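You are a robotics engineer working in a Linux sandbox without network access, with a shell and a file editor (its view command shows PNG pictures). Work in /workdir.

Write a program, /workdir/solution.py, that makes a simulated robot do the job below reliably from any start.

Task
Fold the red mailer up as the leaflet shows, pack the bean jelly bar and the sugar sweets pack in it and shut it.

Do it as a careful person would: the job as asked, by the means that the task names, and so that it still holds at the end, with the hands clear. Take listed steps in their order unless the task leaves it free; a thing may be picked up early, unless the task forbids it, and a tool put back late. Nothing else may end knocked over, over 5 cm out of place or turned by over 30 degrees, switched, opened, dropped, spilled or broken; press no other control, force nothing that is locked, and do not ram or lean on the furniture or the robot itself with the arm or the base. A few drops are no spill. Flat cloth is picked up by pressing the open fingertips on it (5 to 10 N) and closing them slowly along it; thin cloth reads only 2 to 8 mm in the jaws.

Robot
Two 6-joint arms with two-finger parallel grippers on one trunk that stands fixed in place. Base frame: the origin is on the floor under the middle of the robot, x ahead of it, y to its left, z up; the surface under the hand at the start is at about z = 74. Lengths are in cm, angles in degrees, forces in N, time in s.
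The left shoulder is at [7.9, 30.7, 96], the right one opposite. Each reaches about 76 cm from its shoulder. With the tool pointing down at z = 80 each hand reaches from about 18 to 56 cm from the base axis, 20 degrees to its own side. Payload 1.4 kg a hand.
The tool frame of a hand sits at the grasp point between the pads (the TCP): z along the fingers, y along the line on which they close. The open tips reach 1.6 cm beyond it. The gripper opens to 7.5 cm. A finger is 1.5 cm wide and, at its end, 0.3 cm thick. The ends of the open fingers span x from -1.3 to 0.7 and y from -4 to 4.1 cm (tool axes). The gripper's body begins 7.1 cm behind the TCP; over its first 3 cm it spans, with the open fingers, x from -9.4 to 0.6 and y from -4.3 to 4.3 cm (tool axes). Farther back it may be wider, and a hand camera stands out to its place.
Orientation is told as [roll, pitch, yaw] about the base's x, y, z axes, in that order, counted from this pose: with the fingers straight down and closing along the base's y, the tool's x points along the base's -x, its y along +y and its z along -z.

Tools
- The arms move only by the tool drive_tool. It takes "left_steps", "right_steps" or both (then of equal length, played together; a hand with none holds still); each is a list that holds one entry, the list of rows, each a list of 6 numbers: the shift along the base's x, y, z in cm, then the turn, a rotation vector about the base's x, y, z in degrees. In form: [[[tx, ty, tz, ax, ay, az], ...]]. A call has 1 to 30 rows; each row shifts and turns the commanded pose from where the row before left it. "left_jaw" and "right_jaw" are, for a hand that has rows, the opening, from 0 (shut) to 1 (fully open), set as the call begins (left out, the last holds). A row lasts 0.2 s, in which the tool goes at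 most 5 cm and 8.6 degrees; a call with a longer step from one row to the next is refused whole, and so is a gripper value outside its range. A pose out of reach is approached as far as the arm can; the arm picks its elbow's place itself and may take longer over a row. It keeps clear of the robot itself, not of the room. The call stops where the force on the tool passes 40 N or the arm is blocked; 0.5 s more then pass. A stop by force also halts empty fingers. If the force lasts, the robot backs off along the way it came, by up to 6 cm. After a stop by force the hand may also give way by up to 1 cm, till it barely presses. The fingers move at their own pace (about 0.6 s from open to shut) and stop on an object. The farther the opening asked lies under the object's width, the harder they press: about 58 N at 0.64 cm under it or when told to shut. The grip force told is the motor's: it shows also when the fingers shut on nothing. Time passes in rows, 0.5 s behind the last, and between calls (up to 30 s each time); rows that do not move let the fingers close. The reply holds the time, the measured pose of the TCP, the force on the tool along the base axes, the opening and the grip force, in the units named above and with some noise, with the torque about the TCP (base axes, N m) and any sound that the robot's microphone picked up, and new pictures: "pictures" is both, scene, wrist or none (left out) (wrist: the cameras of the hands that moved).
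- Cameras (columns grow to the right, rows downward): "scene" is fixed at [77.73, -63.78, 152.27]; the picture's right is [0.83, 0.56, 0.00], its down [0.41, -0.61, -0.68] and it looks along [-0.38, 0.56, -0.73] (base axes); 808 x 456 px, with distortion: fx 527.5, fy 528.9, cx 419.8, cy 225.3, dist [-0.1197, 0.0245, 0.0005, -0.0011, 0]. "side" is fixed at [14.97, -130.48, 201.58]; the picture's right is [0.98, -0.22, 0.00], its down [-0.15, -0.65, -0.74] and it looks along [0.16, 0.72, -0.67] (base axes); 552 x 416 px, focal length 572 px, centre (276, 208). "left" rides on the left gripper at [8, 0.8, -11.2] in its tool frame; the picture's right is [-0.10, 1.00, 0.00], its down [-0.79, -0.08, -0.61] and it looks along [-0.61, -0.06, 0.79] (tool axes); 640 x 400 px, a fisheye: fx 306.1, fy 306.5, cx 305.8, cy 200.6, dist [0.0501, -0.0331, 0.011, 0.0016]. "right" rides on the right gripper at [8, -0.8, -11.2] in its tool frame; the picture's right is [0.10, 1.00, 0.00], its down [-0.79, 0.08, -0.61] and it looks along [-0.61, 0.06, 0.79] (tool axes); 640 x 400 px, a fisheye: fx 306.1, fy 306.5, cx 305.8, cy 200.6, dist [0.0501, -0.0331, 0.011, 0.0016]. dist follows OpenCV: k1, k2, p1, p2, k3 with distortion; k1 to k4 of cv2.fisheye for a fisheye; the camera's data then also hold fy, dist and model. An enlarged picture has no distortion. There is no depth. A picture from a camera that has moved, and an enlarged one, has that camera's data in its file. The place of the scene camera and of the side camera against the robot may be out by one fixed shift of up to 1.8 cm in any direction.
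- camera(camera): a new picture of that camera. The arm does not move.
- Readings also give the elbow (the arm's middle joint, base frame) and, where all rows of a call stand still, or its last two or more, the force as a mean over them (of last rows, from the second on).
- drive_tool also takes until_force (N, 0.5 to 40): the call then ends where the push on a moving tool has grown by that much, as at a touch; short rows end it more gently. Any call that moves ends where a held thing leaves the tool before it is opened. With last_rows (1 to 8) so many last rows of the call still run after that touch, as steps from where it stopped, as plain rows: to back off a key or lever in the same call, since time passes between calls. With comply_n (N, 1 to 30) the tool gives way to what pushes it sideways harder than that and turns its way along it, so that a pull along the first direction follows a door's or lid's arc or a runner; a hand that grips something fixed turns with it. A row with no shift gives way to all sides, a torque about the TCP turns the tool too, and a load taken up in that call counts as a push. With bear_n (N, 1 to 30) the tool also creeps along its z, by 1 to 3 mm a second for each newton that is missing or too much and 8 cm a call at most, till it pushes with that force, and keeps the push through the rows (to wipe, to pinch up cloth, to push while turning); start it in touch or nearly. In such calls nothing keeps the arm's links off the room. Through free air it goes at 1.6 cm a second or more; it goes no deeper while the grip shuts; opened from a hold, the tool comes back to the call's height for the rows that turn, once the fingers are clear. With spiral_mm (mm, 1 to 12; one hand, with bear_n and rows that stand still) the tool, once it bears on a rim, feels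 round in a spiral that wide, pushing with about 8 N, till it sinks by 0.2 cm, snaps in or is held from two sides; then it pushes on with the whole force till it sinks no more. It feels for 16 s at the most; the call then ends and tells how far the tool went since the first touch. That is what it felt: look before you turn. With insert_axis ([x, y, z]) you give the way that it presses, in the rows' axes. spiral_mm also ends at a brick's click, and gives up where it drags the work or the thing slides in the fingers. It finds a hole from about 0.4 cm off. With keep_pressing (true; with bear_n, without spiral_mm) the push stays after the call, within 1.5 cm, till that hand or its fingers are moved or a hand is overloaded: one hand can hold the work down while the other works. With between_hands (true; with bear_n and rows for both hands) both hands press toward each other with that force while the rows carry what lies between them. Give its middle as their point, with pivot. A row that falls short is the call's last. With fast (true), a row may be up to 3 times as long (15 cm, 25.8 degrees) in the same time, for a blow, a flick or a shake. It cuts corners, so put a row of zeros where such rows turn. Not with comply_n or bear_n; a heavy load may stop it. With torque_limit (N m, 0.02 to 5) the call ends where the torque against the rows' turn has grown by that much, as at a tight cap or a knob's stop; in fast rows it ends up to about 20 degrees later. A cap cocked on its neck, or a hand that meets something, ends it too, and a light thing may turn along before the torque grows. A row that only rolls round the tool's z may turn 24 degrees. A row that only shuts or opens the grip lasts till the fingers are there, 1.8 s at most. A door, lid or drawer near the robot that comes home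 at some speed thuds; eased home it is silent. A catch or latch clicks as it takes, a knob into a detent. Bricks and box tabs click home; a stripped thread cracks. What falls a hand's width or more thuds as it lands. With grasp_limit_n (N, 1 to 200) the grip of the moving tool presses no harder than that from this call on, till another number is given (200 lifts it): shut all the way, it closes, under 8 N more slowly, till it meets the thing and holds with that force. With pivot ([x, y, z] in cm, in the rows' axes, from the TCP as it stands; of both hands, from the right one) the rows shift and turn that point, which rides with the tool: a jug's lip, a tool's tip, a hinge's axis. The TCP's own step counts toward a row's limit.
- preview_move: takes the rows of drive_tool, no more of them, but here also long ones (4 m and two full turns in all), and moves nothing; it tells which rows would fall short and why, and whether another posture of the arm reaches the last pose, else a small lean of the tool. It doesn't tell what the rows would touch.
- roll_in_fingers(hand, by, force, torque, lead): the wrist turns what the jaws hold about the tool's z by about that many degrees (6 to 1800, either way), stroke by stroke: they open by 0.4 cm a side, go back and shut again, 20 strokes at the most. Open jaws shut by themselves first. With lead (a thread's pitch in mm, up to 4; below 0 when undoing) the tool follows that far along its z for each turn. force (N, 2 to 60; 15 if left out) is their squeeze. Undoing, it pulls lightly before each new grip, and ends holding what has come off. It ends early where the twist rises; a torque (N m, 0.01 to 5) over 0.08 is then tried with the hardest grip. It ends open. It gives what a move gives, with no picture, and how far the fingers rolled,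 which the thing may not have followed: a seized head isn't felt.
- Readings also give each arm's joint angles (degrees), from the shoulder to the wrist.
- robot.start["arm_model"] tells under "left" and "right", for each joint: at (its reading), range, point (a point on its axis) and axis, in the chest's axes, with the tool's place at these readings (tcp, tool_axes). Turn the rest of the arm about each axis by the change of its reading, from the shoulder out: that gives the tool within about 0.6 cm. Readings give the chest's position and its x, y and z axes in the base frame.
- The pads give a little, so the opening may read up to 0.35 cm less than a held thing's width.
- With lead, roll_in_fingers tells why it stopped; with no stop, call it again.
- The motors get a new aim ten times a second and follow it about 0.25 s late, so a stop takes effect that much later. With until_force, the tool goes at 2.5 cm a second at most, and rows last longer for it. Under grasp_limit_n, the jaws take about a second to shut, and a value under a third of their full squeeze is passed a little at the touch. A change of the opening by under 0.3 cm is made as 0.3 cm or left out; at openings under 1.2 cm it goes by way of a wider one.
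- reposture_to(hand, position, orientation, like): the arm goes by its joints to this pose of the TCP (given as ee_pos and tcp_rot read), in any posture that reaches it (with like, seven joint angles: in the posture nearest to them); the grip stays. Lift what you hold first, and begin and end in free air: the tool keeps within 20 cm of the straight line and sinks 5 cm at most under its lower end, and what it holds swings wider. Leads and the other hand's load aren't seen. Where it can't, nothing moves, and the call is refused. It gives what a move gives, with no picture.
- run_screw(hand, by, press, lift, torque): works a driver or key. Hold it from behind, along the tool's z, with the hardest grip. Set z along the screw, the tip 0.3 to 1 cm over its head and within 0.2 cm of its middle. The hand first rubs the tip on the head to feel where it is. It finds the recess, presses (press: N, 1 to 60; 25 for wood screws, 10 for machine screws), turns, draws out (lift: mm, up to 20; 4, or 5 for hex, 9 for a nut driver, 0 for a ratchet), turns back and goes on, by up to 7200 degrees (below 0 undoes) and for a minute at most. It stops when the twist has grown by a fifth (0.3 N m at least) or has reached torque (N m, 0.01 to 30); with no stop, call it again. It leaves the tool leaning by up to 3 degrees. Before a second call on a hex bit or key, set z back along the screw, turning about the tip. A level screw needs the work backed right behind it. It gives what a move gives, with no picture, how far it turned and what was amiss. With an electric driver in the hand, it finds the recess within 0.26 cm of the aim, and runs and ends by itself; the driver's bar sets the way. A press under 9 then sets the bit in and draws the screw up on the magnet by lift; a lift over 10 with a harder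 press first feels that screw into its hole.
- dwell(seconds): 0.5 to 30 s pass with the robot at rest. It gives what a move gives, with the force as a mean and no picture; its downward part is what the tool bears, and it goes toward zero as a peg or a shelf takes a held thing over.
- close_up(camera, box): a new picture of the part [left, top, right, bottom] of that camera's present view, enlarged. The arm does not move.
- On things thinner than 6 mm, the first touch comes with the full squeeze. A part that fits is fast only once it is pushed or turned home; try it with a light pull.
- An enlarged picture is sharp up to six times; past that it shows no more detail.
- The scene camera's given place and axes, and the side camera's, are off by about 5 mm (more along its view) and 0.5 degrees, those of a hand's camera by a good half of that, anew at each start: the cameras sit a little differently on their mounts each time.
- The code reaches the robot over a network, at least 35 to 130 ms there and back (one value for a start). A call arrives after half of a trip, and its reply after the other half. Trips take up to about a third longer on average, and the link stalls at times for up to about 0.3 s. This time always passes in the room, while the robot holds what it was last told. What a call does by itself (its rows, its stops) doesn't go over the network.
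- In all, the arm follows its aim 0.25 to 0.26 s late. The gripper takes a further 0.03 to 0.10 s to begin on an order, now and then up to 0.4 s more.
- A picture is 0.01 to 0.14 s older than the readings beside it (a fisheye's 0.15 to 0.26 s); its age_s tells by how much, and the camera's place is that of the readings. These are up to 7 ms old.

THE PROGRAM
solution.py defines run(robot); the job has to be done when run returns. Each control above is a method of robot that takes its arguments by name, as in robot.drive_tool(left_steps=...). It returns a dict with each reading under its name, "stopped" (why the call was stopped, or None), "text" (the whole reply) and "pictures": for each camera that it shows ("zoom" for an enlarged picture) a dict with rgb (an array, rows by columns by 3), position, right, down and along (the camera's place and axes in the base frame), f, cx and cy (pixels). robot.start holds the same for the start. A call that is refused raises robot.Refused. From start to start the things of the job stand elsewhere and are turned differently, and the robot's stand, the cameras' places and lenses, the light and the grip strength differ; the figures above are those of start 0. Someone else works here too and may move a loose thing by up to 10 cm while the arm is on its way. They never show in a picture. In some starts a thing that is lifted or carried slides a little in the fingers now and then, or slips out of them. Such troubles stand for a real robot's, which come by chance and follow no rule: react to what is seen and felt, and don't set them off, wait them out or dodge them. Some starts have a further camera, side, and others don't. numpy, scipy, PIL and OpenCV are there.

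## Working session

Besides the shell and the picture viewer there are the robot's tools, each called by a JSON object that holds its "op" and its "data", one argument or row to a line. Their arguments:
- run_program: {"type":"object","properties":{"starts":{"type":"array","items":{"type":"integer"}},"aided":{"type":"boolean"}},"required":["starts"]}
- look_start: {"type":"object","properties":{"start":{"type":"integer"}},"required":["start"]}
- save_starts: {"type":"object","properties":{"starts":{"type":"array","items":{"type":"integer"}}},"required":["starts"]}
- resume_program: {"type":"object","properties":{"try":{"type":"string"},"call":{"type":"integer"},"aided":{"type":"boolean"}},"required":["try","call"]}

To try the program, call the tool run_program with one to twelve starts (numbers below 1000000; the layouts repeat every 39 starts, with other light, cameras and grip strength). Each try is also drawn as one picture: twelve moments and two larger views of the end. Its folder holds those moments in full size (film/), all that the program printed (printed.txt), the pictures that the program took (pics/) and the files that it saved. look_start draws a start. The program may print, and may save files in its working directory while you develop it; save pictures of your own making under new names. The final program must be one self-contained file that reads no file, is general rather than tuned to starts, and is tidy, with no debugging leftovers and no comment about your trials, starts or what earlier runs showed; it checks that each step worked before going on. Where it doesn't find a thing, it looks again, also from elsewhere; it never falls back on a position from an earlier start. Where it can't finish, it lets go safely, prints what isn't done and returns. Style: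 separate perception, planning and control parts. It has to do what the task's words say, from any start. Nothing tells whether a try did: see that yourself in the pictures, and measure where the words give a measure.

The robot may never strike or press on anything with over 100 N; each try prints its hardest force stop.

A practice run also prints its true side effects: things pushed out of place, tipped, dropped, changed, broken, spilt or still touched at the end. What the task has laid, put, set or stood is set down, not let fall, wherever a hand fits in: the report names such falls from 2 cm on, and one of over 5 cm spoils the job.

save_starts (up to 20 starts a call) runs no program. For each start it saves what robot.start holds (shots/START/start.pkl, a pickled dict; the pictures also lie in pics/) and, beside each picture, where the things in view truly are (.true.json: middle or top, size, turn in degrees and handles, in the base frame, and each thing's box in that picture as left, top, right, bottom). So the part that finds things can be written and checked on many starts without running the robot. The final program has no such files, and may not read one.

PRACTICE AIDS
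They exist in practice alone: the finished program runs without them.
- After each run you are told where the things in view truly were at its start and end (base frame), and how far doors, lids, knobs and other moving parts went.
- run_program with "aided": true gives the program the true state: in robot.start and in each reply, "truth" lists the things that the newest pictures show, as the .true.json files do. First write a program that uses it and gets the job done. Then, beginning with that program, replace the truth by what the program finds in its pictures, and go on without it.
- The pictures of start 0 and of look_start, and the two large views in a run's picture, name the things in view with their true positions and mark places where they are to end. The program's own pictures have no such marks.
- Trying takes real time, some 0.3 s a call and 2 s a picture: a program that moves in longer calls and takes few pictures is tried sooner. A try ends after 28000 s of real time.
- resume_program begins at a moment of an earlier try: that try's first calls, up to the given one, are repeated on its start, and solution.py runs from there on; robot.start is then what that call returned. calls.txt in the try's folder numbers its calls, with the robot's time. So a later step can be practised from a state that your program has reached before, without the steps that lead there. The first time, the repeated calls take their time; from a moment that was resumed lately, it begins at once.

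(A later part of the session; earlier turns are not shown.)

```bash
cd /workdir/dev; sed -n 340,660p i_job.py
```

```text
    def straighten(self, side, wall):
        """Push a wall upright, where it then all but stays."""
        short, top = {"front": (12.0, 91.0), "back": (5.0, 86.0)}[wall]

        def goal(angle, load=0.0):
            return WALL_PUSH[wall].goal(self.pose, side, self.estimate.angles, angle, load)

        self.come_to(side, 0.0, lambda: goal(self.angle(wall) - short).from_behind(5.0))
        route = map(goal, np.linspace(self.angle(wall), top, 4), (0.2, 0.5, 0.7, 0.8))
        self.hands.move({side: list(route)}, 1.2, hold=2)
        self.hands.move({side: goal(70.0).from_behind(5.0)[::-1]}, 1.5)
        self.expect(side, 5.0, **{wall: top - 5.0})

    def fold_ear(self, side, wall):
        self.hold_floor(OTHER[side])
        if wall == "back" and self.angle("back") < 68.0:
            self.straighten(side, "back")
        self.expect(side, 7.0, **{wall: self.angle(wall) - 5.0})
        self.fold(side, EAR_PUSH[wall], 148.0, 6.0, 18.0)

    def fold_ears(self):
        for side in SIDES:
            for wall in ("front", "back"):
                self.persist(f"fold the {side} {wall} ear in", lambda _: self.fold_ear(side, wall),
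                             lambda: self.angle(wall + "_earR", side) > 60.0)

    # -- side walls
    def edge_height(self, side):
        return apply(own_frames(side, self.estimate.angles)["innerR"], (INNER_END, 0.0, 0.0))[2]

    def lift_side(self, side, count):
        """Curl the side flap's edge up, get a finger under it and bend its outer wall up."""
        hands = self.hands
        self.hold_floor(OTHER[side])
        if self.edge_height(side) < 0.95:
            squeeze = 7.0 + 0.7 * count
            self.come_to(side, side_flap(self.pose, side).gap,
                         lambda: [side_flap(self.pose, side).catch(squeeze, 13.0)[0].raised(z) for z in (9.0, 0.7)])
            flap = side_flap(self.pose, side)
            catch, curl = flap.catch(squeeze, 13.0), curling_route(self.pose, side)
            for route, step in ((catch[:1], 0.5), (catch[1:], 0.5), (flap.lift(squeeze, 13.0, 22.0), 0.6),
                                (curl[:2], 0.6), (curl[2:], 1.0)):
                hands.move({side: route}, step, hold=1)
            self.expect(side, 7.0, rimR=13.0)
            hands.move({side: under_side(self.pose, side, 26.0, 2.0)}, 1.5, {side: OPENING})
        self.come_to(side, OPENING, lambda: [under_side(self.pose, side, x, z) for x, z in ((26.0, 2.0), (25.3, 0.7))])
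        if self.edge_height(side) < 0.95:
            return
        pose = self.pose
        hands.move({side: [under_side(pose, side, 23.5, 0.7), under_side(pose, side, 19.2, 0.7, (-2.0, 0.0, 0.0))]},
                   0.8, hold=1)
        hands.move({side: [raise_side(pose, side, a, 1.0) for a in (10.0, 25.0, 40.0, 55.0, 72.0)]}, 0.8, hold=2)
        down = [raise_side(pose, side, a, load) for a, load in ((60.0, 0.5), (45.0, 0.2), (22.0, 0.0))]
        hands.move({side: down + [down[-1].drawn_back(9.0)]}, 1.5, hold=1)
        self.expect(side, 8.0, outerR=34.0, rimR=17.0)
        self.eyes.look(side, **{named(side, "outerR"): 0.0})

    def clamp_ears(self, side):
        """Pinch the ends of two ears together and press them on the floor: that keeps both walls upright."""
        if not self.begin_hold(side, hold_at_ears, gap=3.5, shift=(0.0, -4.7, 7.6)):
            return
        self.come_to(side, 3.5, lambda: hold_at_ears(self.pose, side, 0.7).raised(0.6).from_behind(8.0))
        goal = hold_at_ears(self.pose, side, 0.2)
        self.hands.move({side: [goal.raised(0.5), goal.giving(-3.0 * EZ)]}, 0.5, hold=1)
        to_go = np.clip(min(87.5 - self.angle("back"), 91.0 - self.angle("front")), 2.0, 10.0)
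        self.hands.move({side: goal.raised(6.15 * np.radians(to_go) - self.hands.miss(side, goal)[2])}, 0.5, hold=1)
        self.hands.settle(side)
        self.hands.grip(side, 40)
        if not 0.08 < self.hands.gap(side) < 0.8:
            raise Mishap("the ears are not in the fingers")
        self.hands.move({side: [goal, goal.giving(-20.0 * EZ)]}, 0.5, hold=2)
        self.expect(side, 3.0, front=85.0, back=86.0, front_earR=86.0, back_earR=86.0)

    def hold_side_wall(self, side):
        if self.begin_hold(side, straddle, gap=3.0, shift=(0.0, -3.5, 7.0)):
            self.come_to(side, 3.0, lambda: [*straddle(self.pose, side, 8.0).from_behind(3.0),
                                             straddle(self.pose, side, 2.5)])
            self.hands.grip(side, 58)
            self.hands.move({side: straddle(self.pose, side, 2.5, down=20.0)}, 0.6, hold=1)

    def side_folds(self, side):
        return [self.angle(name, side) for name in ("outerR", "rimR", "innerR")]

    def side_stands(self, side):
        outer, rim, inner = self.side_folds(side)
        return outer > 82.0 and rim + inner > 155.0

    def roll_side(self, side):
        """Stand the side up, roll its inner wall over the ears and press it down till its tabs click."""
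        hands, other = self.hands, OTHER[side]
        if self.side_stands(other):
            self.hold_side_wall(other)
        else:
            for wall, least in (("front", 81.0), ("back", 79.0)):
                if self.angle(wall) < least:
                    self.hold_floor(other)
                    self.straighten(side, wall)
            self.clamp_ears(other)

        def near():
            outer, rim, inner = self.side_folds(side)
            return roll_over(self.pose, side, outer - 7.0, rim, inner, 4.3, 45.0).from_behind(4.0)

        self.come_to(side, OPENING, near)
        pose, route, clicks = self.pose, rolling_route(self.pose, side, *self.side_folds(side)), hands.clicks
        self.expect(side, 20.0, outerR=52.0, rimR=55.0, innerR=35.0)
        hands.move({side: route[:4]}, 0.8, hold=1)
        hands.move({side: route[4:]}, 0.8, hold=1)
        for rim, inner, gap in ((85.0, 15.0, 5.5), (90.0, 25.0, 3.6)):
            goal = roll_over(pose, side, 90.0, rim, inner, 2.6, 0.0, (-0.5, 0.0, -5.0), gap)
            hands.move({side: goal}, 0.55, {side: gap}, hold=1)
        for z, down in ((3.5, 4.0), (1.5, 2.0), (0.55, 0.0)):
            hands.move({side: straddle(pose, side, z, 3.3, down)}, 0.6, {side: 3.3}, hold=1)
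        hands.move({side: straddle(pose, side, 0.55, 2.0)}, 0.3, {side: 0.0}, hold=2, grasp_limit_n=35)
        hands.move({side: straddle(pose, side, 0.55)}, 0.5, hold=1)
        if not 0.55 < hands.gap(side) < 1.5:
            raise Mishap("the wall is not doubled")
        self.seat_tabs(side, clicks)

    def seat_tabs(self, side, clicks):
        hands, pose = self.hands, self.pose
        for squeeze in (16, 20, 24):
            if hands.clicks == clicks:
                hands.open(side, 1.8)
                hands.move({side: straddle(pose, side, 3.5)}, hold=1)
                hands.grip(side, squeeze)
                hands.move({side: straddle(pose, side, 2.5, down=27.0)}, 0.5, hold=2)
                hands.ease(side)
        hands.open(side, 2.2)
        hands.move({side: [straddle(pose, side, 3.0), straddle(pose, side, 7.8)]}, 1.5)
        if hands.clicks > clicks:
            hands.move({side: straddle(pose, side, 7.4, 1.5)}, jaws={side: 0.0}, hold=4)
            hands.settle(side)
            hands.move({side: straddle(pose, side, 6.55, 1.5, 14.0)}, 0.5, hold=2)
            hands.move({side: straddle(pose, side, 6.55, 1.5)})
        hands.move({side: straddle(pose, side, 8.0).from_behind(6.0)[::-1]}, 1.5, hold=1)
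        self.expect(side, 2.5, outerR=89.6, rimR=91.0, innerR=88.0, front_earR=89.6, back_earR=89.6, front=88.0, back=88.0)
        sprung = {"outerR": 52.0, "rimR": 60.0, "innerR": 45.0}
        self.eyes.look(side, **{named(side, name): angle for name, angle in sprung.items()})

    def fold_sides(self):
        for side in ("right", "left"):
            self.persist(f"raise the {side} side", lambda count: self.lift_side(side, count),
                         lambda: self.angle("outerR", side) > 22.0, 4)
            self.persist(f"lock the {side} side", lambda _: self.roll_side(side), lambda: self.side_stands(side))
            self.expect(side, 0.3, outerR=89.6, rimR=91.0, innerR=88.0, front_earR=89.6, back_earR=89.6)
            self.eyes.locked |= {named(side, name + "R") for name in ("outer", "rim", "inner", "front_ear", "back_ear")}
        self.expect("right", 0.5, front=89.3, back=89.3)
        self.eyes.locked |= {"front", "back"}
        self.free_hands()

    # -- packing
    def packed(self, item):
        corners = apply(inverse(self.pose), item.outline(self.eyes.places[item]))
        return bool(np.all(np.abs(corners[:, :2]) < (HALF_WIDTH, HALF_DEPTH + 0.8)))

    def lay_in(self, item):
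        self.recentre()
        self.locate(item)
        if self.packed(item):
            return
        if not self.handy(item):
            self.set_aside(item)
        side, lean = self.take(item, 0.5)
        self.hands.carry(side, packing_route(self.pose, side, item, lean)[0])
        self.eyes.look(side)
        self.check_held(side, item)
        route, bed = packing_route(self.pose, side, item, lean), bed_in_tray(self.pose, item)
        self.hands.move({side: route[:3]}, 2.5)
        self.hands.move({side: route[3]}, 1.2, hold=1)
        self.set_down(side, item, item_grip(bed, side, lean), item.size[1] + 0.7)
        self.hands.move({side: route[2]}, 1.2, hold=1)
        self.eyes.places[item] = flat_pose(*bed[:2, 3], TABLE + CARD, heading(bed[:3, 0]))
        self.eyes.find(item, (side, *self.eyes.fixed), bed[:2, 3], 3.0, TABLE + CARD)
        self.park(side)

    def pack(self):
        for item in (BAR, PACK):
            self.persist("lay the " + item.name + " in", lambda _: self.lay_in(item), lambda: self.packed(item), 4)

    # -- wings and tuck flap
    def hold_tuck(self, side, down):
        if self.begin_hold(side, tuck_grip, gap=3.5):
            self.grip_card(side, lambda: tuck_grip(self.pose, side, self.estimate.angles))
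            goal = tuck_grip(self.pose, side, self.estimate.angles).giving(-down * EZ, point=GRASP)
            self.hands.move({side: goal}, 0.6, hold=1)

    def fold_wing(self, side, count):
        self.recentre()
        self.hold_tuck(OTHER[side], 16.0 if side == "right" else 12.0)
        self.fold(side, WING_PUSH, 166.0, 3.5, 13.0, 10 + 30 * count)

    def bend_tuck(self, _):
        """Turn the mailer by its tuck flap to where both hands reach it well, and bend the flap."""
        side, hands = "right", self.hands
        self.park("left")
        self.hold_tuck(side, 12.0)
        angles, lid = self.estimate.angles, self.angle("lid")
        hands.move({side: [tuck_grip(blend(self.pose, SHUTTING_POSE, s), side, angles, tuck=max(8.0 * s, angles["tuck"]))
                           for s in (0.0, 0.25, 0.5, 0.75, 1.0)]}, 1.2, hold=1)
        self.estimate.expect_at(SHUTTING_POSE, 1.2, 3.0)
        hands.move({side: [tuck_grip(SHUTTING_POSE, side, angles, strain(a, 0.0), tuck=a,
                                     lid=lid + (14.0 - lid) * strain(a, 0.0)) for a in np.linspace(8.0, 66.0, 7)]},
                   1.2, hold=3)
        hands.move({side: [tuck_grip(SHUTTING_POSE, side, angles, strain(a, 35.0), lid=11.0, tuck=a)
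                           for a in (55.0, 45.0, 35.0)]}, 1.2, hold=1)
        self.expect(side, 7.0, lid=10.0, tuck=30.0)
        self.release()
        self.eyes.look(*SIDES)

    def bend_lid_flaps(self):
        for side in ("right", "left"):
            self.persist(f"bend the {side} wing", lambda count: self.fold_wing(side, count),
                         lambda: self.angle("wingR", side) > 80.0)
        self.persist("bend the tuck flap", self.bend_tuck, lambda: self.angle("tuck") > 19.0)

    # -- shutting
    def lower_lid(self, _):
        """Draw the lid down once, so that its wings enter and it stays half shut."""
        side, hands = "right", self.hands

        def goal(lid, more, load):
            return on_tuck_face(self.pose, side, self.estimate.angles, lid, self.angle("tuck") + more, load)

        self.free_hands()
        self.come_to(side, 0.0, lambda: goal(self.angle("lid"), -14.0, 0.0).from_behind(4.0))
        start = self.angle("lid")
        for lid, more, load in ((start + 3.0, 8.0, 0.3), (25.0, 18.0, 0.9), (45.0, 18.0, 1.0), (62.0, 15.0, 1.0),
                                (80.0, 12.0, 1.0)):
            hands.move({side: goal(max(lid, start), more, load)}, hold=2)
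        back = [goal(65.0, 8.0, 0.6), goal(50.0, 2.0, 0.1), goal(40.0, -14.0, 0.0)]
        hands.move({side: back + [back[-1].drawn_back(5.0)]}, 1.2)
        self.expect(side, 9.0, lid=42.0)
        self.expect(side, 5.0, tuck=self.angle("tuck"), wingL=92.0, wingR=92.0)
        self.park(side)
        self.eyes.look(*SIDES)

    def back_up(self, side):
        if self.begin_hold(side, hold_behind, shift=(5.0, 4.0, 6.0)):
            def plan():
                goal, behind = hold_behind(self.pose, side).raised(0.7), self.pose[:3, 1]
                return [goal.shifted(1.5 * behind).drawn_back(7.0), goal.shifted(0.6 * behind)]

            self.come_to(side, 0.0, plan)
            goal = hold_behind(self.pose, side)
            self.hands.move({side: [goal.raised(0.4), goal.giving(-3.0 * EZ), goal.giving(-16.0 * EZ)]}, 0.7, hold=1)

    def crease_tuck(self, _):
        """Bend the tuck flap past square, with the other hand as a stop behind the mailer."""
        side = "right"

        def goal(lower, tuck, load):
            return on_tuck_edge(self.pose, side, self.estimate.angles, self.angle("lid") - lower, tuck, load)

        def near():
            start, out = goal(0.0, self.angle("tuck"), 0.0), -self.pose[:3, 1]
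            return [start.shifted(2.0 * out + 3.0 * EZ), start.shifted(1.5 * out)]

        self.back_up("left")
        self.come_to(side, 0.0, near)
        rest = self.angle("tuck")
        self.hands.move({side: goal(0.0, rest, 0.0)}, 0.8)
        self.hands.steer(side, [goal(lower, a, strain(a, rest)) for lower, a in (
            (2.0, 50.0), (4.0, 65.0), (5.0, 80.0), (5.0, 95.0), (4.0, 106.0), (4.0, 106.0))], 4.0)
        route = [goal(4.0, a, strain(a, 58.0)) for a in (90.0, 75.0, 58.0)]
        self.hands.move({side: route + [route[-1].shifted(EZ - 3.0 * self.pose[:3, 1])]}, 1.2, hold=1)
        self.expect(side, 7.0, lid=self.angle("lid"), tuck=58.0)
        self.eyes.look(side)

    def tuck_in(self, _):
        """Hold the tuck flap in while the lid comes down, so that it enters behind the front wall; press home."""
        side, hands = "right", self.hands

        def pinch(lid, tuck):
            return pinch_tuck(self.pose, side, self.estimate.angles, lid, tuck, strain(tuck, self.angle("tuck")))

        if self.angle("lid") < 66.0:
            self.back_up("left")
            self.come_to(side, PINCH, lambda: pinch(self.angle("lid"), self.angle("tuck") - 14.0).from_behind(3.0))
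            lid, tuck = self.angle("lid"), self.angle("tuck")
            hands.steer(side, [pinch(max(a, lid), max(b, tuck)) for a, b in (
                (lid + 3.0, tuck + 3.0), (50.0, 75.0), (55.0, 92.0), (58.0, 107.0), (58.0, 107.0), (64.0, 107.0),
                (70.0, 104.0))], 4.0)
            upper = apply(inverse(self.estimate.frames(lid=70.0)["lid"]) @ hands.pose(side), TIP - EY * PINCH / 2)
            y = float(np.clip(upper[1], TUCK_Y - 4.2, TUCK_Y - 2.5))
        else:
            y = TUCK_Y - 3.0
            self.come_to(side, PINCH, lambda: on_lid(self.pose, side, self.estimate.angles, self.angle("lid") - 5.0,
                                                     y, 0.0).from_behind(3.0))
        hands.steer(side, [on_lid(self.pose, side, self.estimate.angles, lid, y, down) for lid, down in (
            (74.0, 7.0), (79.0, 7.0), (84.0, 8.0), (90.0, 8.0), (91.0, 11.0))], 4.0)
        self.hands.move({side: hands.ease(side).drawn_back(8.0)})
        self.expect(side, 5.0, lid=90.0, tuck=89.0, wingL=90.0, wingR=90.0)
        self.free_hands()
        self.eyes.look(*SIDES, lid=52.0, tuck=62.0)

    def shut(self):
        self.persist("bring the lid down", self.lower_lid, lambda: self.angle("lid") > 32.0)
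        self.persist("crease the tuck flap", self.crease_tuck, lambda: self.angle("tuck") > 47.0)
        self.persist("tuck the lid in", self.tuck_in, lambda: self.angle("lid") > 86.0, 4)


def run(robot):
    job = Job(robot)
    steps = [("find the mailer", job.survey), ("make room for it", job.clear_table),
             ("fold the front and back walls up", job.fold_walls), ("fold the ears in", job.fold_ears),
             ("fold the side walls", job.fold_sides), ("pack the sweets", job.pack),
             ("bend the wings and the tuck flap", job.bend_lid_flaps), ("shut the lid", job.shut)]
    for number, (_, step) in enumerate(steps):
        try:
            step()
        except (GiveUp, Mishap, robot.Refused) as trouble:
            print(f"Stopped ({trouble}). Not done: " + ", ".join(what for what, _ in steps[number:]) + ".")
            job.back_off()
            return
    print("The mailer is folded, packed and shut.")
```

```bash
cd /workdir/dev; cat d_shape.py z_hook.py lib.py
```

```text
# ----------------------------------------------------------------------------
# Shapes for keeping clear: the arms as balls (x, y, z, radius), the card as flat panels
# ----------------------------------------------------------------------------
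FINGER_BALLS = np.array([
    [0.0, 0.15, 1.1, 0.55], [-0.1, 0.25, 0.0, 0.65], [-1.3, 0.25, -0.2, 0.6], [-0.1, 0.45, -1.5, 0.7],
    [-1.4, 0.45, -1.6, 0.7], [-2.7, 0.45, -1.7, 0.7], [-0.3, 0.7, -3.2, 0.9], [-2.2, 0.7, -3.3, 0.9],
    [-4.0, 0.7, -3.4, 0.9], [-0.6, 1.1, -5.2, 1.2], [-3.0, 1.1, -5.2, 1.2], [-5.5, 1.1, -5.2, 1.2],
    [-8.2, 1.1, -6.2, 1.2]])
BODY_BALLS = np.array(
    [[x, y, -8.0, 1.5] for x in (-0.8, -3.2, -5.6, -8.0) for y in (-2.9, 0.0, 2.9)]
    + [[-4.4, 0.0, z, 3.1] for z in (-11.0, -14.0, -17.0, -19.0)]
    + [[x, 0.0, -12.0, 1.4] for x in (0.0, 2.0, 4.0, 6.0)] + [[8.6, 0.0, -12.0, 2.4]])
FINGERS = slice(0, 2 * len(FINGER_BALLS))
HAND = slice(0, 2 * len(FINGER_BALLS) + len(BODY_BALLS))
BEAM = vec(-12.0, -42.0, 83.0), vec(12.5, 42.0, 89.5)
FOOTING = vec(-12.0, -45.0, 60.0), vec(16.0, 45.0, 84.0)
MAST = np.array([[0.0, 0.0, z, 3.5] for z in range(90, 135, 3)])


def robot_balls(side, tool, gap):
    """The balls of a hand and its arm: fingers, gripper, wrist, forearm, upper arm."""
    fingers = np.vstack([(FINGER_BALLS + [0, gap / 2, 0, 0]) * [1, s, 1, 1] for s in (1, -1)])
    hand = np.vstack([fingers, BODY_BALLS])
    hand[:, :3] = apply(tool, hand[:, :3])
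    shoulder, elbow, knuckle, wrist = forward(side, backward(side, tool)[0])[1]
    motor = unit(np.cross(np.cross(EZ, wrist - ARM_ROOT[side]), knuckle - wrist))
    arm = [[*(wrist + motor * d), 3.4] for d in (3.0, 6.0)] + [[*(knuckle + motor * 4.0), 4.0]]
    for a, b, count, radius in ((wrist, knuckle, 2, 3.6), (knuckle, elbow, 7, 4.2), (elbow, shoulder, 6, 4.8)):
        arm += [[*(a + (b - a) * k / count), radius] for k in range(count)]
    return np.vstack([hand, arm])


def ball_gap(a, b):
    d = np.linalg.norm(a[:, None, :3] - b[None, :, :3], axis=2)
    return float(np.min(d - a[:, None, 3] - b[None, :, 3]))


def box_gap(balls, low, high):
    outside = np.maximum(np.maximum(low - balls[:, :3], balls[:, :3] - high), 0.0)
    return float(np.min(np.linalg.norm(outside, axis=1) - balls[:, 3]))


def trunk_gap(balls):
    """Room between a hand with its wrist and the robot's own beam and mast."""
    near = balls[:HAND.stop + 6]
    return min(box_gap(near, *BEAM), box_gap(near, *FOOTING), ball_gap(near, MAST))


def panel_borders(outline):
    """Half planes (nx, ny, offset) that bound a panel."""
    hull = cv2.convexHull(outline.astype(np.float32)).reshape(-1, 2).astype(float)
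    along = np.roll(hull, -1, 0) - hull
    normals = np.column_stack([along[:, 1], -along[:, 0]]) / np.linalg.norm(along, axis=1)[:, None]
    normals *= np.sign(np.sum(normals * (hull - hull.mean(0)), axis=1))[:, None]
    return np.column_stack([normals, np.sum(normals * hull, axis=1)])


BORDERS = {name: panel_borders(panel.outline) for name, panel in PANELS.items()}


def beyond_panel(name, flat):
    """How far points of the blank's plane lie outside a panel (below 0: inside)."""
    border = BORDERS[name]
    return np.max(flat[..., :2] @ border[:, :2].T - border[:, 2], axis=-1)


def card_gap(balls, frames, names):
    least = np.inf
    for name in names:
        local = apply(inverse(frames[name]), balls[:, :3])
        d = np.hypot(np.maximum(beyond_panel(name, local), 0.0), local[:, 2] - CARD / 2)
        least = min(least, float(np.min(d - balls[:, 3])) - CARD / 2)
    return least


def cast_on_card(eye, rays, frames):
    """For each ray the number of the first panel that it meets (-1: none) and the distance."""
    first, reach = np.full(len(rays), -1), np.full(len(rays), np.inf)
    for k, name in enumerate(PANELS):
        back = inverse(frames[name])
        origin, local = apply(back, eye), rays @ back[:3, :3].T
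        t = (CARD / 2 - origin[2]) / np.where(np.abs(local[:, 2]) < 1e-6, 1e-6, local[:, 2])
        hit = (t > 0) & (t < reach) & (beyond_panel(name, origin + local * t[:, None]) < 0)
        first[hit], reach[hit] = k, t[hit]
    return first, reach


def hidden_by_robot(eye, rays, reach, balls, margin):
    """Which rays pass through an arm, the mast or the beam before they have gone their reach."""
    balls = np.vstack([balls, MAST])
    towards = balls[:, :3] - eye
    t = rays @ towards.T
    miss = np.sum(towards ** 2, axis=1) - t ** 2
    hidden = np.any((miss < (balls[:, 3] + margin) ** 2) & (t > 0) & (t < reach[:, None] + balls[:, 3]), axis=1)
    steps = np.where(np.abs(rays) < 1e-9, 1e-9, rays)
    a, b = (BEAM[0] - margin - eye) / steps, (BEAM[1] + margin - eye) / steps
    enter, leave = np.minimum(a, b).max(1), np.maximum(a, b).min(1)
    return hidden | ((enter < leave) & (enter > 0) & (enter < reach))


# dev-only hooks
import pickle, os, sys, time, traceback
LOG = open('log.txt', 'a')
OPT = dict(override=True, resume=None, until=None, keep=True)
def log(*a):
    def f(x):
        if isinstance(x, np.ndarray): return np.round(x, 1).tolist()
        if isinstance(x, (float, np.floating)): return round(float(x), 2)
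        if isinstance(x, dict): return ' '.join(f'{k}={f(v)}' for k, v in x.items())
        if isinstance(x, (list, tuple)): return [f(v) for v in x]
        return x
    print(*[f(x) for x in a], file=LOG, flush=True)
TRUE_NAMES = {'inner wall': 'inner', 'front ear': 'front_ear', 'back ear': 'back_ear', 'wall top': 'rim', 'outer wall': 'outer', 'front wall': 'front', 'back wall': 'back', 'lid': 'lid', 'lid wing': 'wing', 'tuck flap': 'tuck'}
def short(n):
    w = n.split()[2:]; tag = {'left': 'L', 'right': 'R'}.get(w[0], '')
    return TRUE_NAMES[' '.join(w[1:] if tag else w)] + tag
def caller(depth=2, n=3):
    f = sys._getframe(depth); w = []
    while f:
        if f.f_code.co_name not in ('<lambda>', 'persist', 'call', 'send', 'move', 'wrapped', 'hooked_look', '<dictcomp>', '<listcomp>') and isinstance(f.f_locals.get('self'), Crew): w.append(f'{f.f_code.co_name}:{f.f_lineno}')
        f = f.f_back
    return '<'.join(w[:n])
class Spy:
    def __init__(self, robot):
        self.r = robot; self.start = robot.start; self.Refused = robot.Refused; self.n = 0; self.T = {}; self.fresh = {}; self.last = robot.start; self.note(robot.start); self.calls = open('where.txt', 'a')
    def note(self, r):
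        for t in r.get('truth', []) or []:
            if r.get('pictures') or t['name'] not in self.T: self.T[t['name']] = t; self.fresh[t['name']] = self.n
    def __getattr__(self, name):
        def call(**kw):
            r = getattr(self.r, name)(**kw); self.n += 1; self.note(r)
            if 'left_ee_pos' in r: self.last = r
            L = self.last; m = [s for s in SIDES if s + '_steps' in kw]
            print(self.n, round(L['t'], 1), name, kw.get('camera', ''), caller(), *[f"{s[0]}{len(kw[s + '_steps'][0])} p{np.round(L[s + '_ee_pos'], 1).tolist()} F{np.round(L[s + '_ft_force']).astype(int).tolist()} g{L[s + '_finger_gap']}" for s in m], file=self.calls, flush=True)
            for line in r.get('text', '').split('\n'):
                if line.strip() and not line.startswith(('t:', 'left_', 'right_', 'chest', 'truth', 'stops so far')) and name not in ('camera', 'close_up', 'preview_move') and 'joints allow' not in line: log(f'  [{self.n}] !', line[:200], caller(n=2))
            return r
        return call
    def since(self, n): return {k: t for k, t in self.T.items() if self.fresh[k] > n}
PIVOT_Y = {'back_ear': 9.86, 'front_ear': -9.86, 'wing': 19.35}
def true_state(T, est):
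    """true pose (or None), angles seen, and the floor's roll, in the estimate's terms"""
    raw = {short(n): t['now'] for n, t in T.items() if 'now' in t and n.startswith('red mailer')}
    A = {**est.angles, 'back': est.angles['back'] + est.angles['floor'], **raw, 'floor': 0.0}
    F = panel_frames(np.eye(4), A); P, Q = [], []
    for n, t in T.items():
        if 'now' in t and n.startswith('red mailer'):
            p = PANELS[short(n)]
            if all(k in raw or k == 'floor' for k in lineage(p.name)[:-1]) and (p.parent in (None, 'floor') or len(raw) < 8):
                c = p.point + EY * PIVOT_Y.get(p.name[:-1], 0)
                for d in (-5, 5): P.append(apply(F[p.name], c + d * p.axis)); Q.append(vec(*t['pivot']) + d * vec(*t['axis']))
    if len(P) < 4: return None, {k: v for k, v in raw.items() if k != 'back'}, 0.0
    P, Q = np.array(P), np.array(Q); R = Rotation.align_vectors(Q - Q.mean(0), P - P.mean(0))[0].as_matrix()
    M = frame(R, Q.mean(0) - R @ P.mean(0)); yaw = heading(R[:, 0]); L = rotvec(-EZ * yaw) @ R
    raw['floor'] = float(np.degrees(np.arctan2(-L[2, 1], L[1, 1])))
    if 'back' in raw: raw['back'] -= raw['floor']
    crease = apply(M, PANELS['back'].point); o = crease - rotvec(EZ * yaw) @ PANELS['back'].point
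    return flat_pose(o[0], o[1], TABLE, yaw), raw, (float(np.degrees(np.arcsin(R[2, 0]))), o[2] - TABLE)
def where(P): return np.array([P[0, 3], P[1, 3], wrap(heading(P[:3, 0]) + 90)])
_View = View.__init__
def _view_init(self, camera, data, reply):
    _View(self, camera, data, reply); self.raw = (camera, data, reply)
View.__init__ = _view_init
def packed_view(v):
    c, d, r = v.raw
    return c, {**d, 'rgb': cv2.imencode('.png', np.ascontiguousarray(d['rgb']), [cv2.IMWRITE_PNG_COMPRESSION, 1])[1]}, {a: b for a, b in r.items() if a not in ('pictures', 'text', 'truth')}
def snapshot(est): return dict(tune=est.tune.copy(), pose=est.pose.copy(), angles=dict(est.angles), cov=est.cov.copy())
STAT = {}
_fit, _misfit = Estimate.fit, Silhouettes.misfit
def _hfit(self, *a, **k):
    STAT['match'] = r = _fit(self, *a, **k); return r
def _hmis(self):
    STAT['mis'] = r = _misfit(self); return r
Estimate.fit, Silhouettes.misfit = _hfit, _hmis
def hook_eyes(name):
    inner = getattr(Eyes, name)
    def hooked_look(self, *a, **k):
        R, est = self.robot, self.estimate
        if getattr(self, 'inside', 0):
            log('    (lost)', STAT); return inner(self, *a, **k)
        n0, prior, t0 = R.n, snapshot(est), time.process_time(); self.got = []; self.inside = 1; STAT.clear()
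        try: return inner(self, *a, **k)
        finally:
            self.inside = 0; cpu = time.process_time() - t0; T = R.since(n0)
            P, A, roll = true_state(T, est); told = self.__dict__.setdefault('told', {})
            if OPT['keep']: pickle.dump(dict(kind=name, args=a, kw=k, prior=prior, post=snapshot(est), locked=set(self.locked), views=[packed_view(v) for v in self.got], truth=T, at=caller(1)), open(f'L{R.n:04d}.pkl', 'wb'))
            off = where(est.pose) - where(P) if P is not None else np.zeros(3); off[2] = wrap(off[2])
            shown = {}
            for key, v in est.angles.items():
                if key in A and abs(v - A[key]) > 3.0: shown[key] = f'{v:.0f}(T{A[key]:.0f})'; told[key] = v
                elif abs(v - told.get(key, 0)) > 3.0: shown[key] = f'{v:.0f}' + '?' * (key not in A and bool(T)); told[key] = v
            bad = np.linalg.norm(off[:2]) > 2.0 or abs(off[2]) > 5 or any(abs(est.angles[key] - v) > 14 for key, v in A.items())
            if name != 'tune' or bad or a[0] == 'right' and getattr(self, 'tn', 0) % 6 == 0:
                log(f"[{R.n}] {R.last['t']:.0f}s {caller(1, 2)}", where(est.pose), 'off', off if P is not None else '-', shown, f"m{STAT.get('match', 0):.2f}/{STAT.get('mis', 0):.2f} {cpu:.0f}s", *(['roll', roll] if P is not None and (abs(roll[0]) > 2 or abs(roll[1]) > .5) else []), 'BAD' * int(bad))
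            if name == 'tune' and a[0] == 'right': self.tn = getattr(self, 'tn', 0) + 1
            if bad and OPT['override'] and name != 'tune':
                est.tune, est.cov = prior['tune'], prior['cov']; est.expect(2.0, **A)
                if P is not None: est.expect_at(P, .6, 1.5)
    setattr(Eyes, name, hooked_look)
for _n in ('look', 'search', 'tune'): hook_eyes(_n)
for _n in ('view', 'enlarged'):
    def _wrap(inner):
        def wrapped(self, *a, **k):
            v = inner(self, *a, **k); self.__dict__.setdefault('got', []).append(v); del self.got[:-8]; return v
        return wrapped
    setattr(Eyes, _n, _wrap(getattr(Eyes, _n)))
_find_item = find_item
def find_item(item, estimate, view, centre, reach, level=TABLE):
    likeness, pose = _find_item(item, estimate, view, centre, reach, level); t = SPY.T.get(item.name)
    if OPT['keep']: pickle.dump(dict(item=item.name, prior=snapshot(estimate), views=[packed_view(view)], centre=centre, reach=reach, level=level, truth=t), open(f'I{SPY.n:04d}.pkl', 'wb'))
    log(f'  [{SPY.n}] {item.name[:4]} {view.camera} {likeness:.2f}', np.array([*pose[:2, 3], heading(pose[:3, 0])]), *(['true', t['centre'], t['yaw'], t['tilt'], 'old' * (SPY.fresh[item.name] < SPY.n)] if t else []))
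    return likeness, pose
_mishap = Mishap.__init__
def _hmishap(self, *a):
    _mishap(self, *a); log(f'  [{SPY.n}] MISHAP', *a, caller(1))
Mishap.__init__ = _hmishap
def save_job(job, tag):
    H, E = job.hands, job.eyes
    pickle.dump(dict(est=snapshot(job.estimate), hands={k: v for k, v in H.__dict__.items() if k not in ('robot', 'estimate', 'reply')}, n=SPY.n, T=SPY.T, fresh=SPY.fresh, last={a: b for a, b in H.reply.items() if a not in ('pictures', 'truth')},
                     fixed={c: {**p.__dict__, 'rgb': None} for c, p in E.fixed.items()}, places={i.name: p for i, p in E.places.items()}, locked=E.locked, eyes={k: v for k, v in E.__dict__.items() if k not in ('robot', 'estimate', 'hands', 'fixed', 'places', 'got')},
                     job={k: v for k, v in job.__dict__.items() if k not in ('estimate', 'hands', 'eyes', 'holding')}, holding=job.holding and (job.holding[0], job.holding[1].__name__), tag=tag), open(f'S{SPY.n:04d}.pkl', 'wb'))
def load_job(job, path):
    S = pickle.load(open(path, 'rb')); job.estimate.__dict__.update(S['est']); job.hands.__dict__.update(S['hands']); job.hands.reply = SPY.last = S['last']
    SPY.n, SPY.T, SPY.fresh = S['n'], S['T'], S['fresh']; job.__dict__.update(S['job']); job.eyes.__dict__.update(S['eyes'])
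    job.holding = S['holding'] and (S['holding'][0], globals()[S['holding'][1]])
    job.eyes.fixed = {}
    for c, d in S['fixed'].items(): p = Picture.__new__(Picture); p.__dict__.update(d); job.eyes.fixed[c] = p
    job.eyes.places = {i: S['places'][i.name] for i in (BAR, PACK) if i.name in S['places']}
_persist = Crew.persist
class Enough(BaseException): pass
def _hpersist(self, what, act, done, *a, **k):
    if OPT['resume']:
        if not what.startswith(OPT['resume'][1]): return
        load_job(self, OPT['resume'][0]); OPT['resume'] = None; RESUMED.append(1)
    if OPT['until'] and what.startswith(OPT['until']): save_job(self, what); log(f'== [{SPY.n}] until', what); raise Enough
    def logged(count):
        save_job(self, what); log(f'== [{SPY.n}] {what} #{count}'); act(count)
    return _persist(self, what, logged, done, *a, **k)
Crew.persist = _hpersist
RESUMED = []
for _n in ('survey', 'locate', 'free_hands', 'park', 'line_up'):
    def _skip(inner):
        def wrapped(self, *a, **k):
            if not OPT['resume']: return inner(self, *a, **k)
        return wrapped
    setattr(Job, _n, _skip(getattr(Job, _n)))
_run = run
def run(robot):
    global SPY
    SPY = Spy(robot); t0 = time.time()
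    if OPT['resume']: SPY.start = {**robot.start, 'pictures': robot.start.get('pictures') or {}}
    try: _run(SPY)
    except Enough: pass
    except Exception: log(traceback.format_exc()); print('CRASH')
    log('END', SPY.n, 'calls', SPY.last['t'], 's; real', round(time.time() - t0), 'cpu', round(time.process_time()))
def peek(job, tag, side=None, goal=None, cams=('scene', 'side', 'right', 'left'), box=None):
    n0 = SPY.n
    for c in cams:
        if c in job.eyes.fixed: job.eyes.enlarged(c)
        elif c in SIDES: job.eyes.view(c)
    P, A, roll = true_state(SPY.since(n0), job.estimate); told = job.__dict__.setdefault('peeked', {})
    ch = {k: round(v) for k, v in A.items() if abs(v - told.get(k, 0)) > 1.5}; told.update({k: A[k] for k in ch}); M = job.pose[:3, :3]
    log(f'[{SPY.n}] {tag}', where(P) if P is not None else '-', ch, *(['miss', job.hands.miss(side, goal) @ M, 'F', vec(*SPY.last[side + '_ft_force']) @ M, 'plan', goal.force @ M] if side else []))
import glob,json,pickle,sys,time,os
from PIL import Image
for _f in 'a_base b_kin c_model d_shape e_track f_plan g_hands h_eyes'.split(): exec(compile(open(f'/workdir/dev/{_f}.py').read(),_f,'exec'))
np.set_printoptions(suppress=True,linewidth=200,precision=2)
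def truth_of(s):
    T={}
    for f in glob.glob(f'/workdir/shots/{s}/pics/*.true.json'):
        for t in json.load(open(f))['things']: T[t['name']]=t
    return T
def rundir(n):
    a,b=str(n).split('.');return f'/workdir/runs/{int(a):03d}_start{b}'
def load(n,name):
    S=pickle.load(open(f'{rundir(n)}/{name}.pkl','rb'))
    if 'views' in S: S['views']=[View(c,{**d,'rgb':cv2.imdecode(d['rgb'],1)},r) for c,d,r in S['views']]
    return S
def est_of(snap):
    e=Estimate();e.__dict__.update({k:(dict(v) if k=='angles' else v.copy()) for k,v in snap.items()});return e
def draw(view,est,scale=1.0,wire=True):
    im=cv2.resize(view.rgb,None,fx=scale,fy=scale,interpolation=cv2.INTER_CUBIC);eye=est.eye(view);F=est.frames()
    px=lambda u:tuple(int(v) for v in np.clip(np.round(((u+.5)*scale-.5)*16),-1e6,1e6))
    if wire:
        pts=placed(F,MARK_PANEL,MARK_POINT)[0];ok=(pts-eye[:3,3])@eye[:3,2]>1
        for u in view.project(pts[ok],eye): cv2.circle(im,px(u),8,(255,255,0),-1,cv2.LINE_AA,4)
    e=Edges(view,eye,F,est.screening_balls(view));o=e.search(np.full(len(e.points),3.0))
    for u,d in zip(e.pixels,o): cv2.circle(im,px(u),20,(0,255,0) if abs(d)<1.5 else (0,120,255),-1,cv2.LINE_AA,4)
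    return im
def sheet(ims,cols,w=None,name='/workdir/tmp/a.png'):
    w=w or ims[0].shape[1]; ims=[cv2.resize(i,(w,int(i.shape[0]*w/i.shape[1])),interpolation=cv2.INTER_AREA) for i in ims];h=max(i.shape[0] for i in ims)
    M=np.zeros((h*((len(ims)+cols-1)//cols),w*cols,3),np.uint8)
    for k,i in enumerate(ims): M[(k//cols)*h:(k//cols)*h+i.shape[0],(k%cols)*w:(k%cols+1)*w]=i
    Image.fromarray(M).save(name)
```

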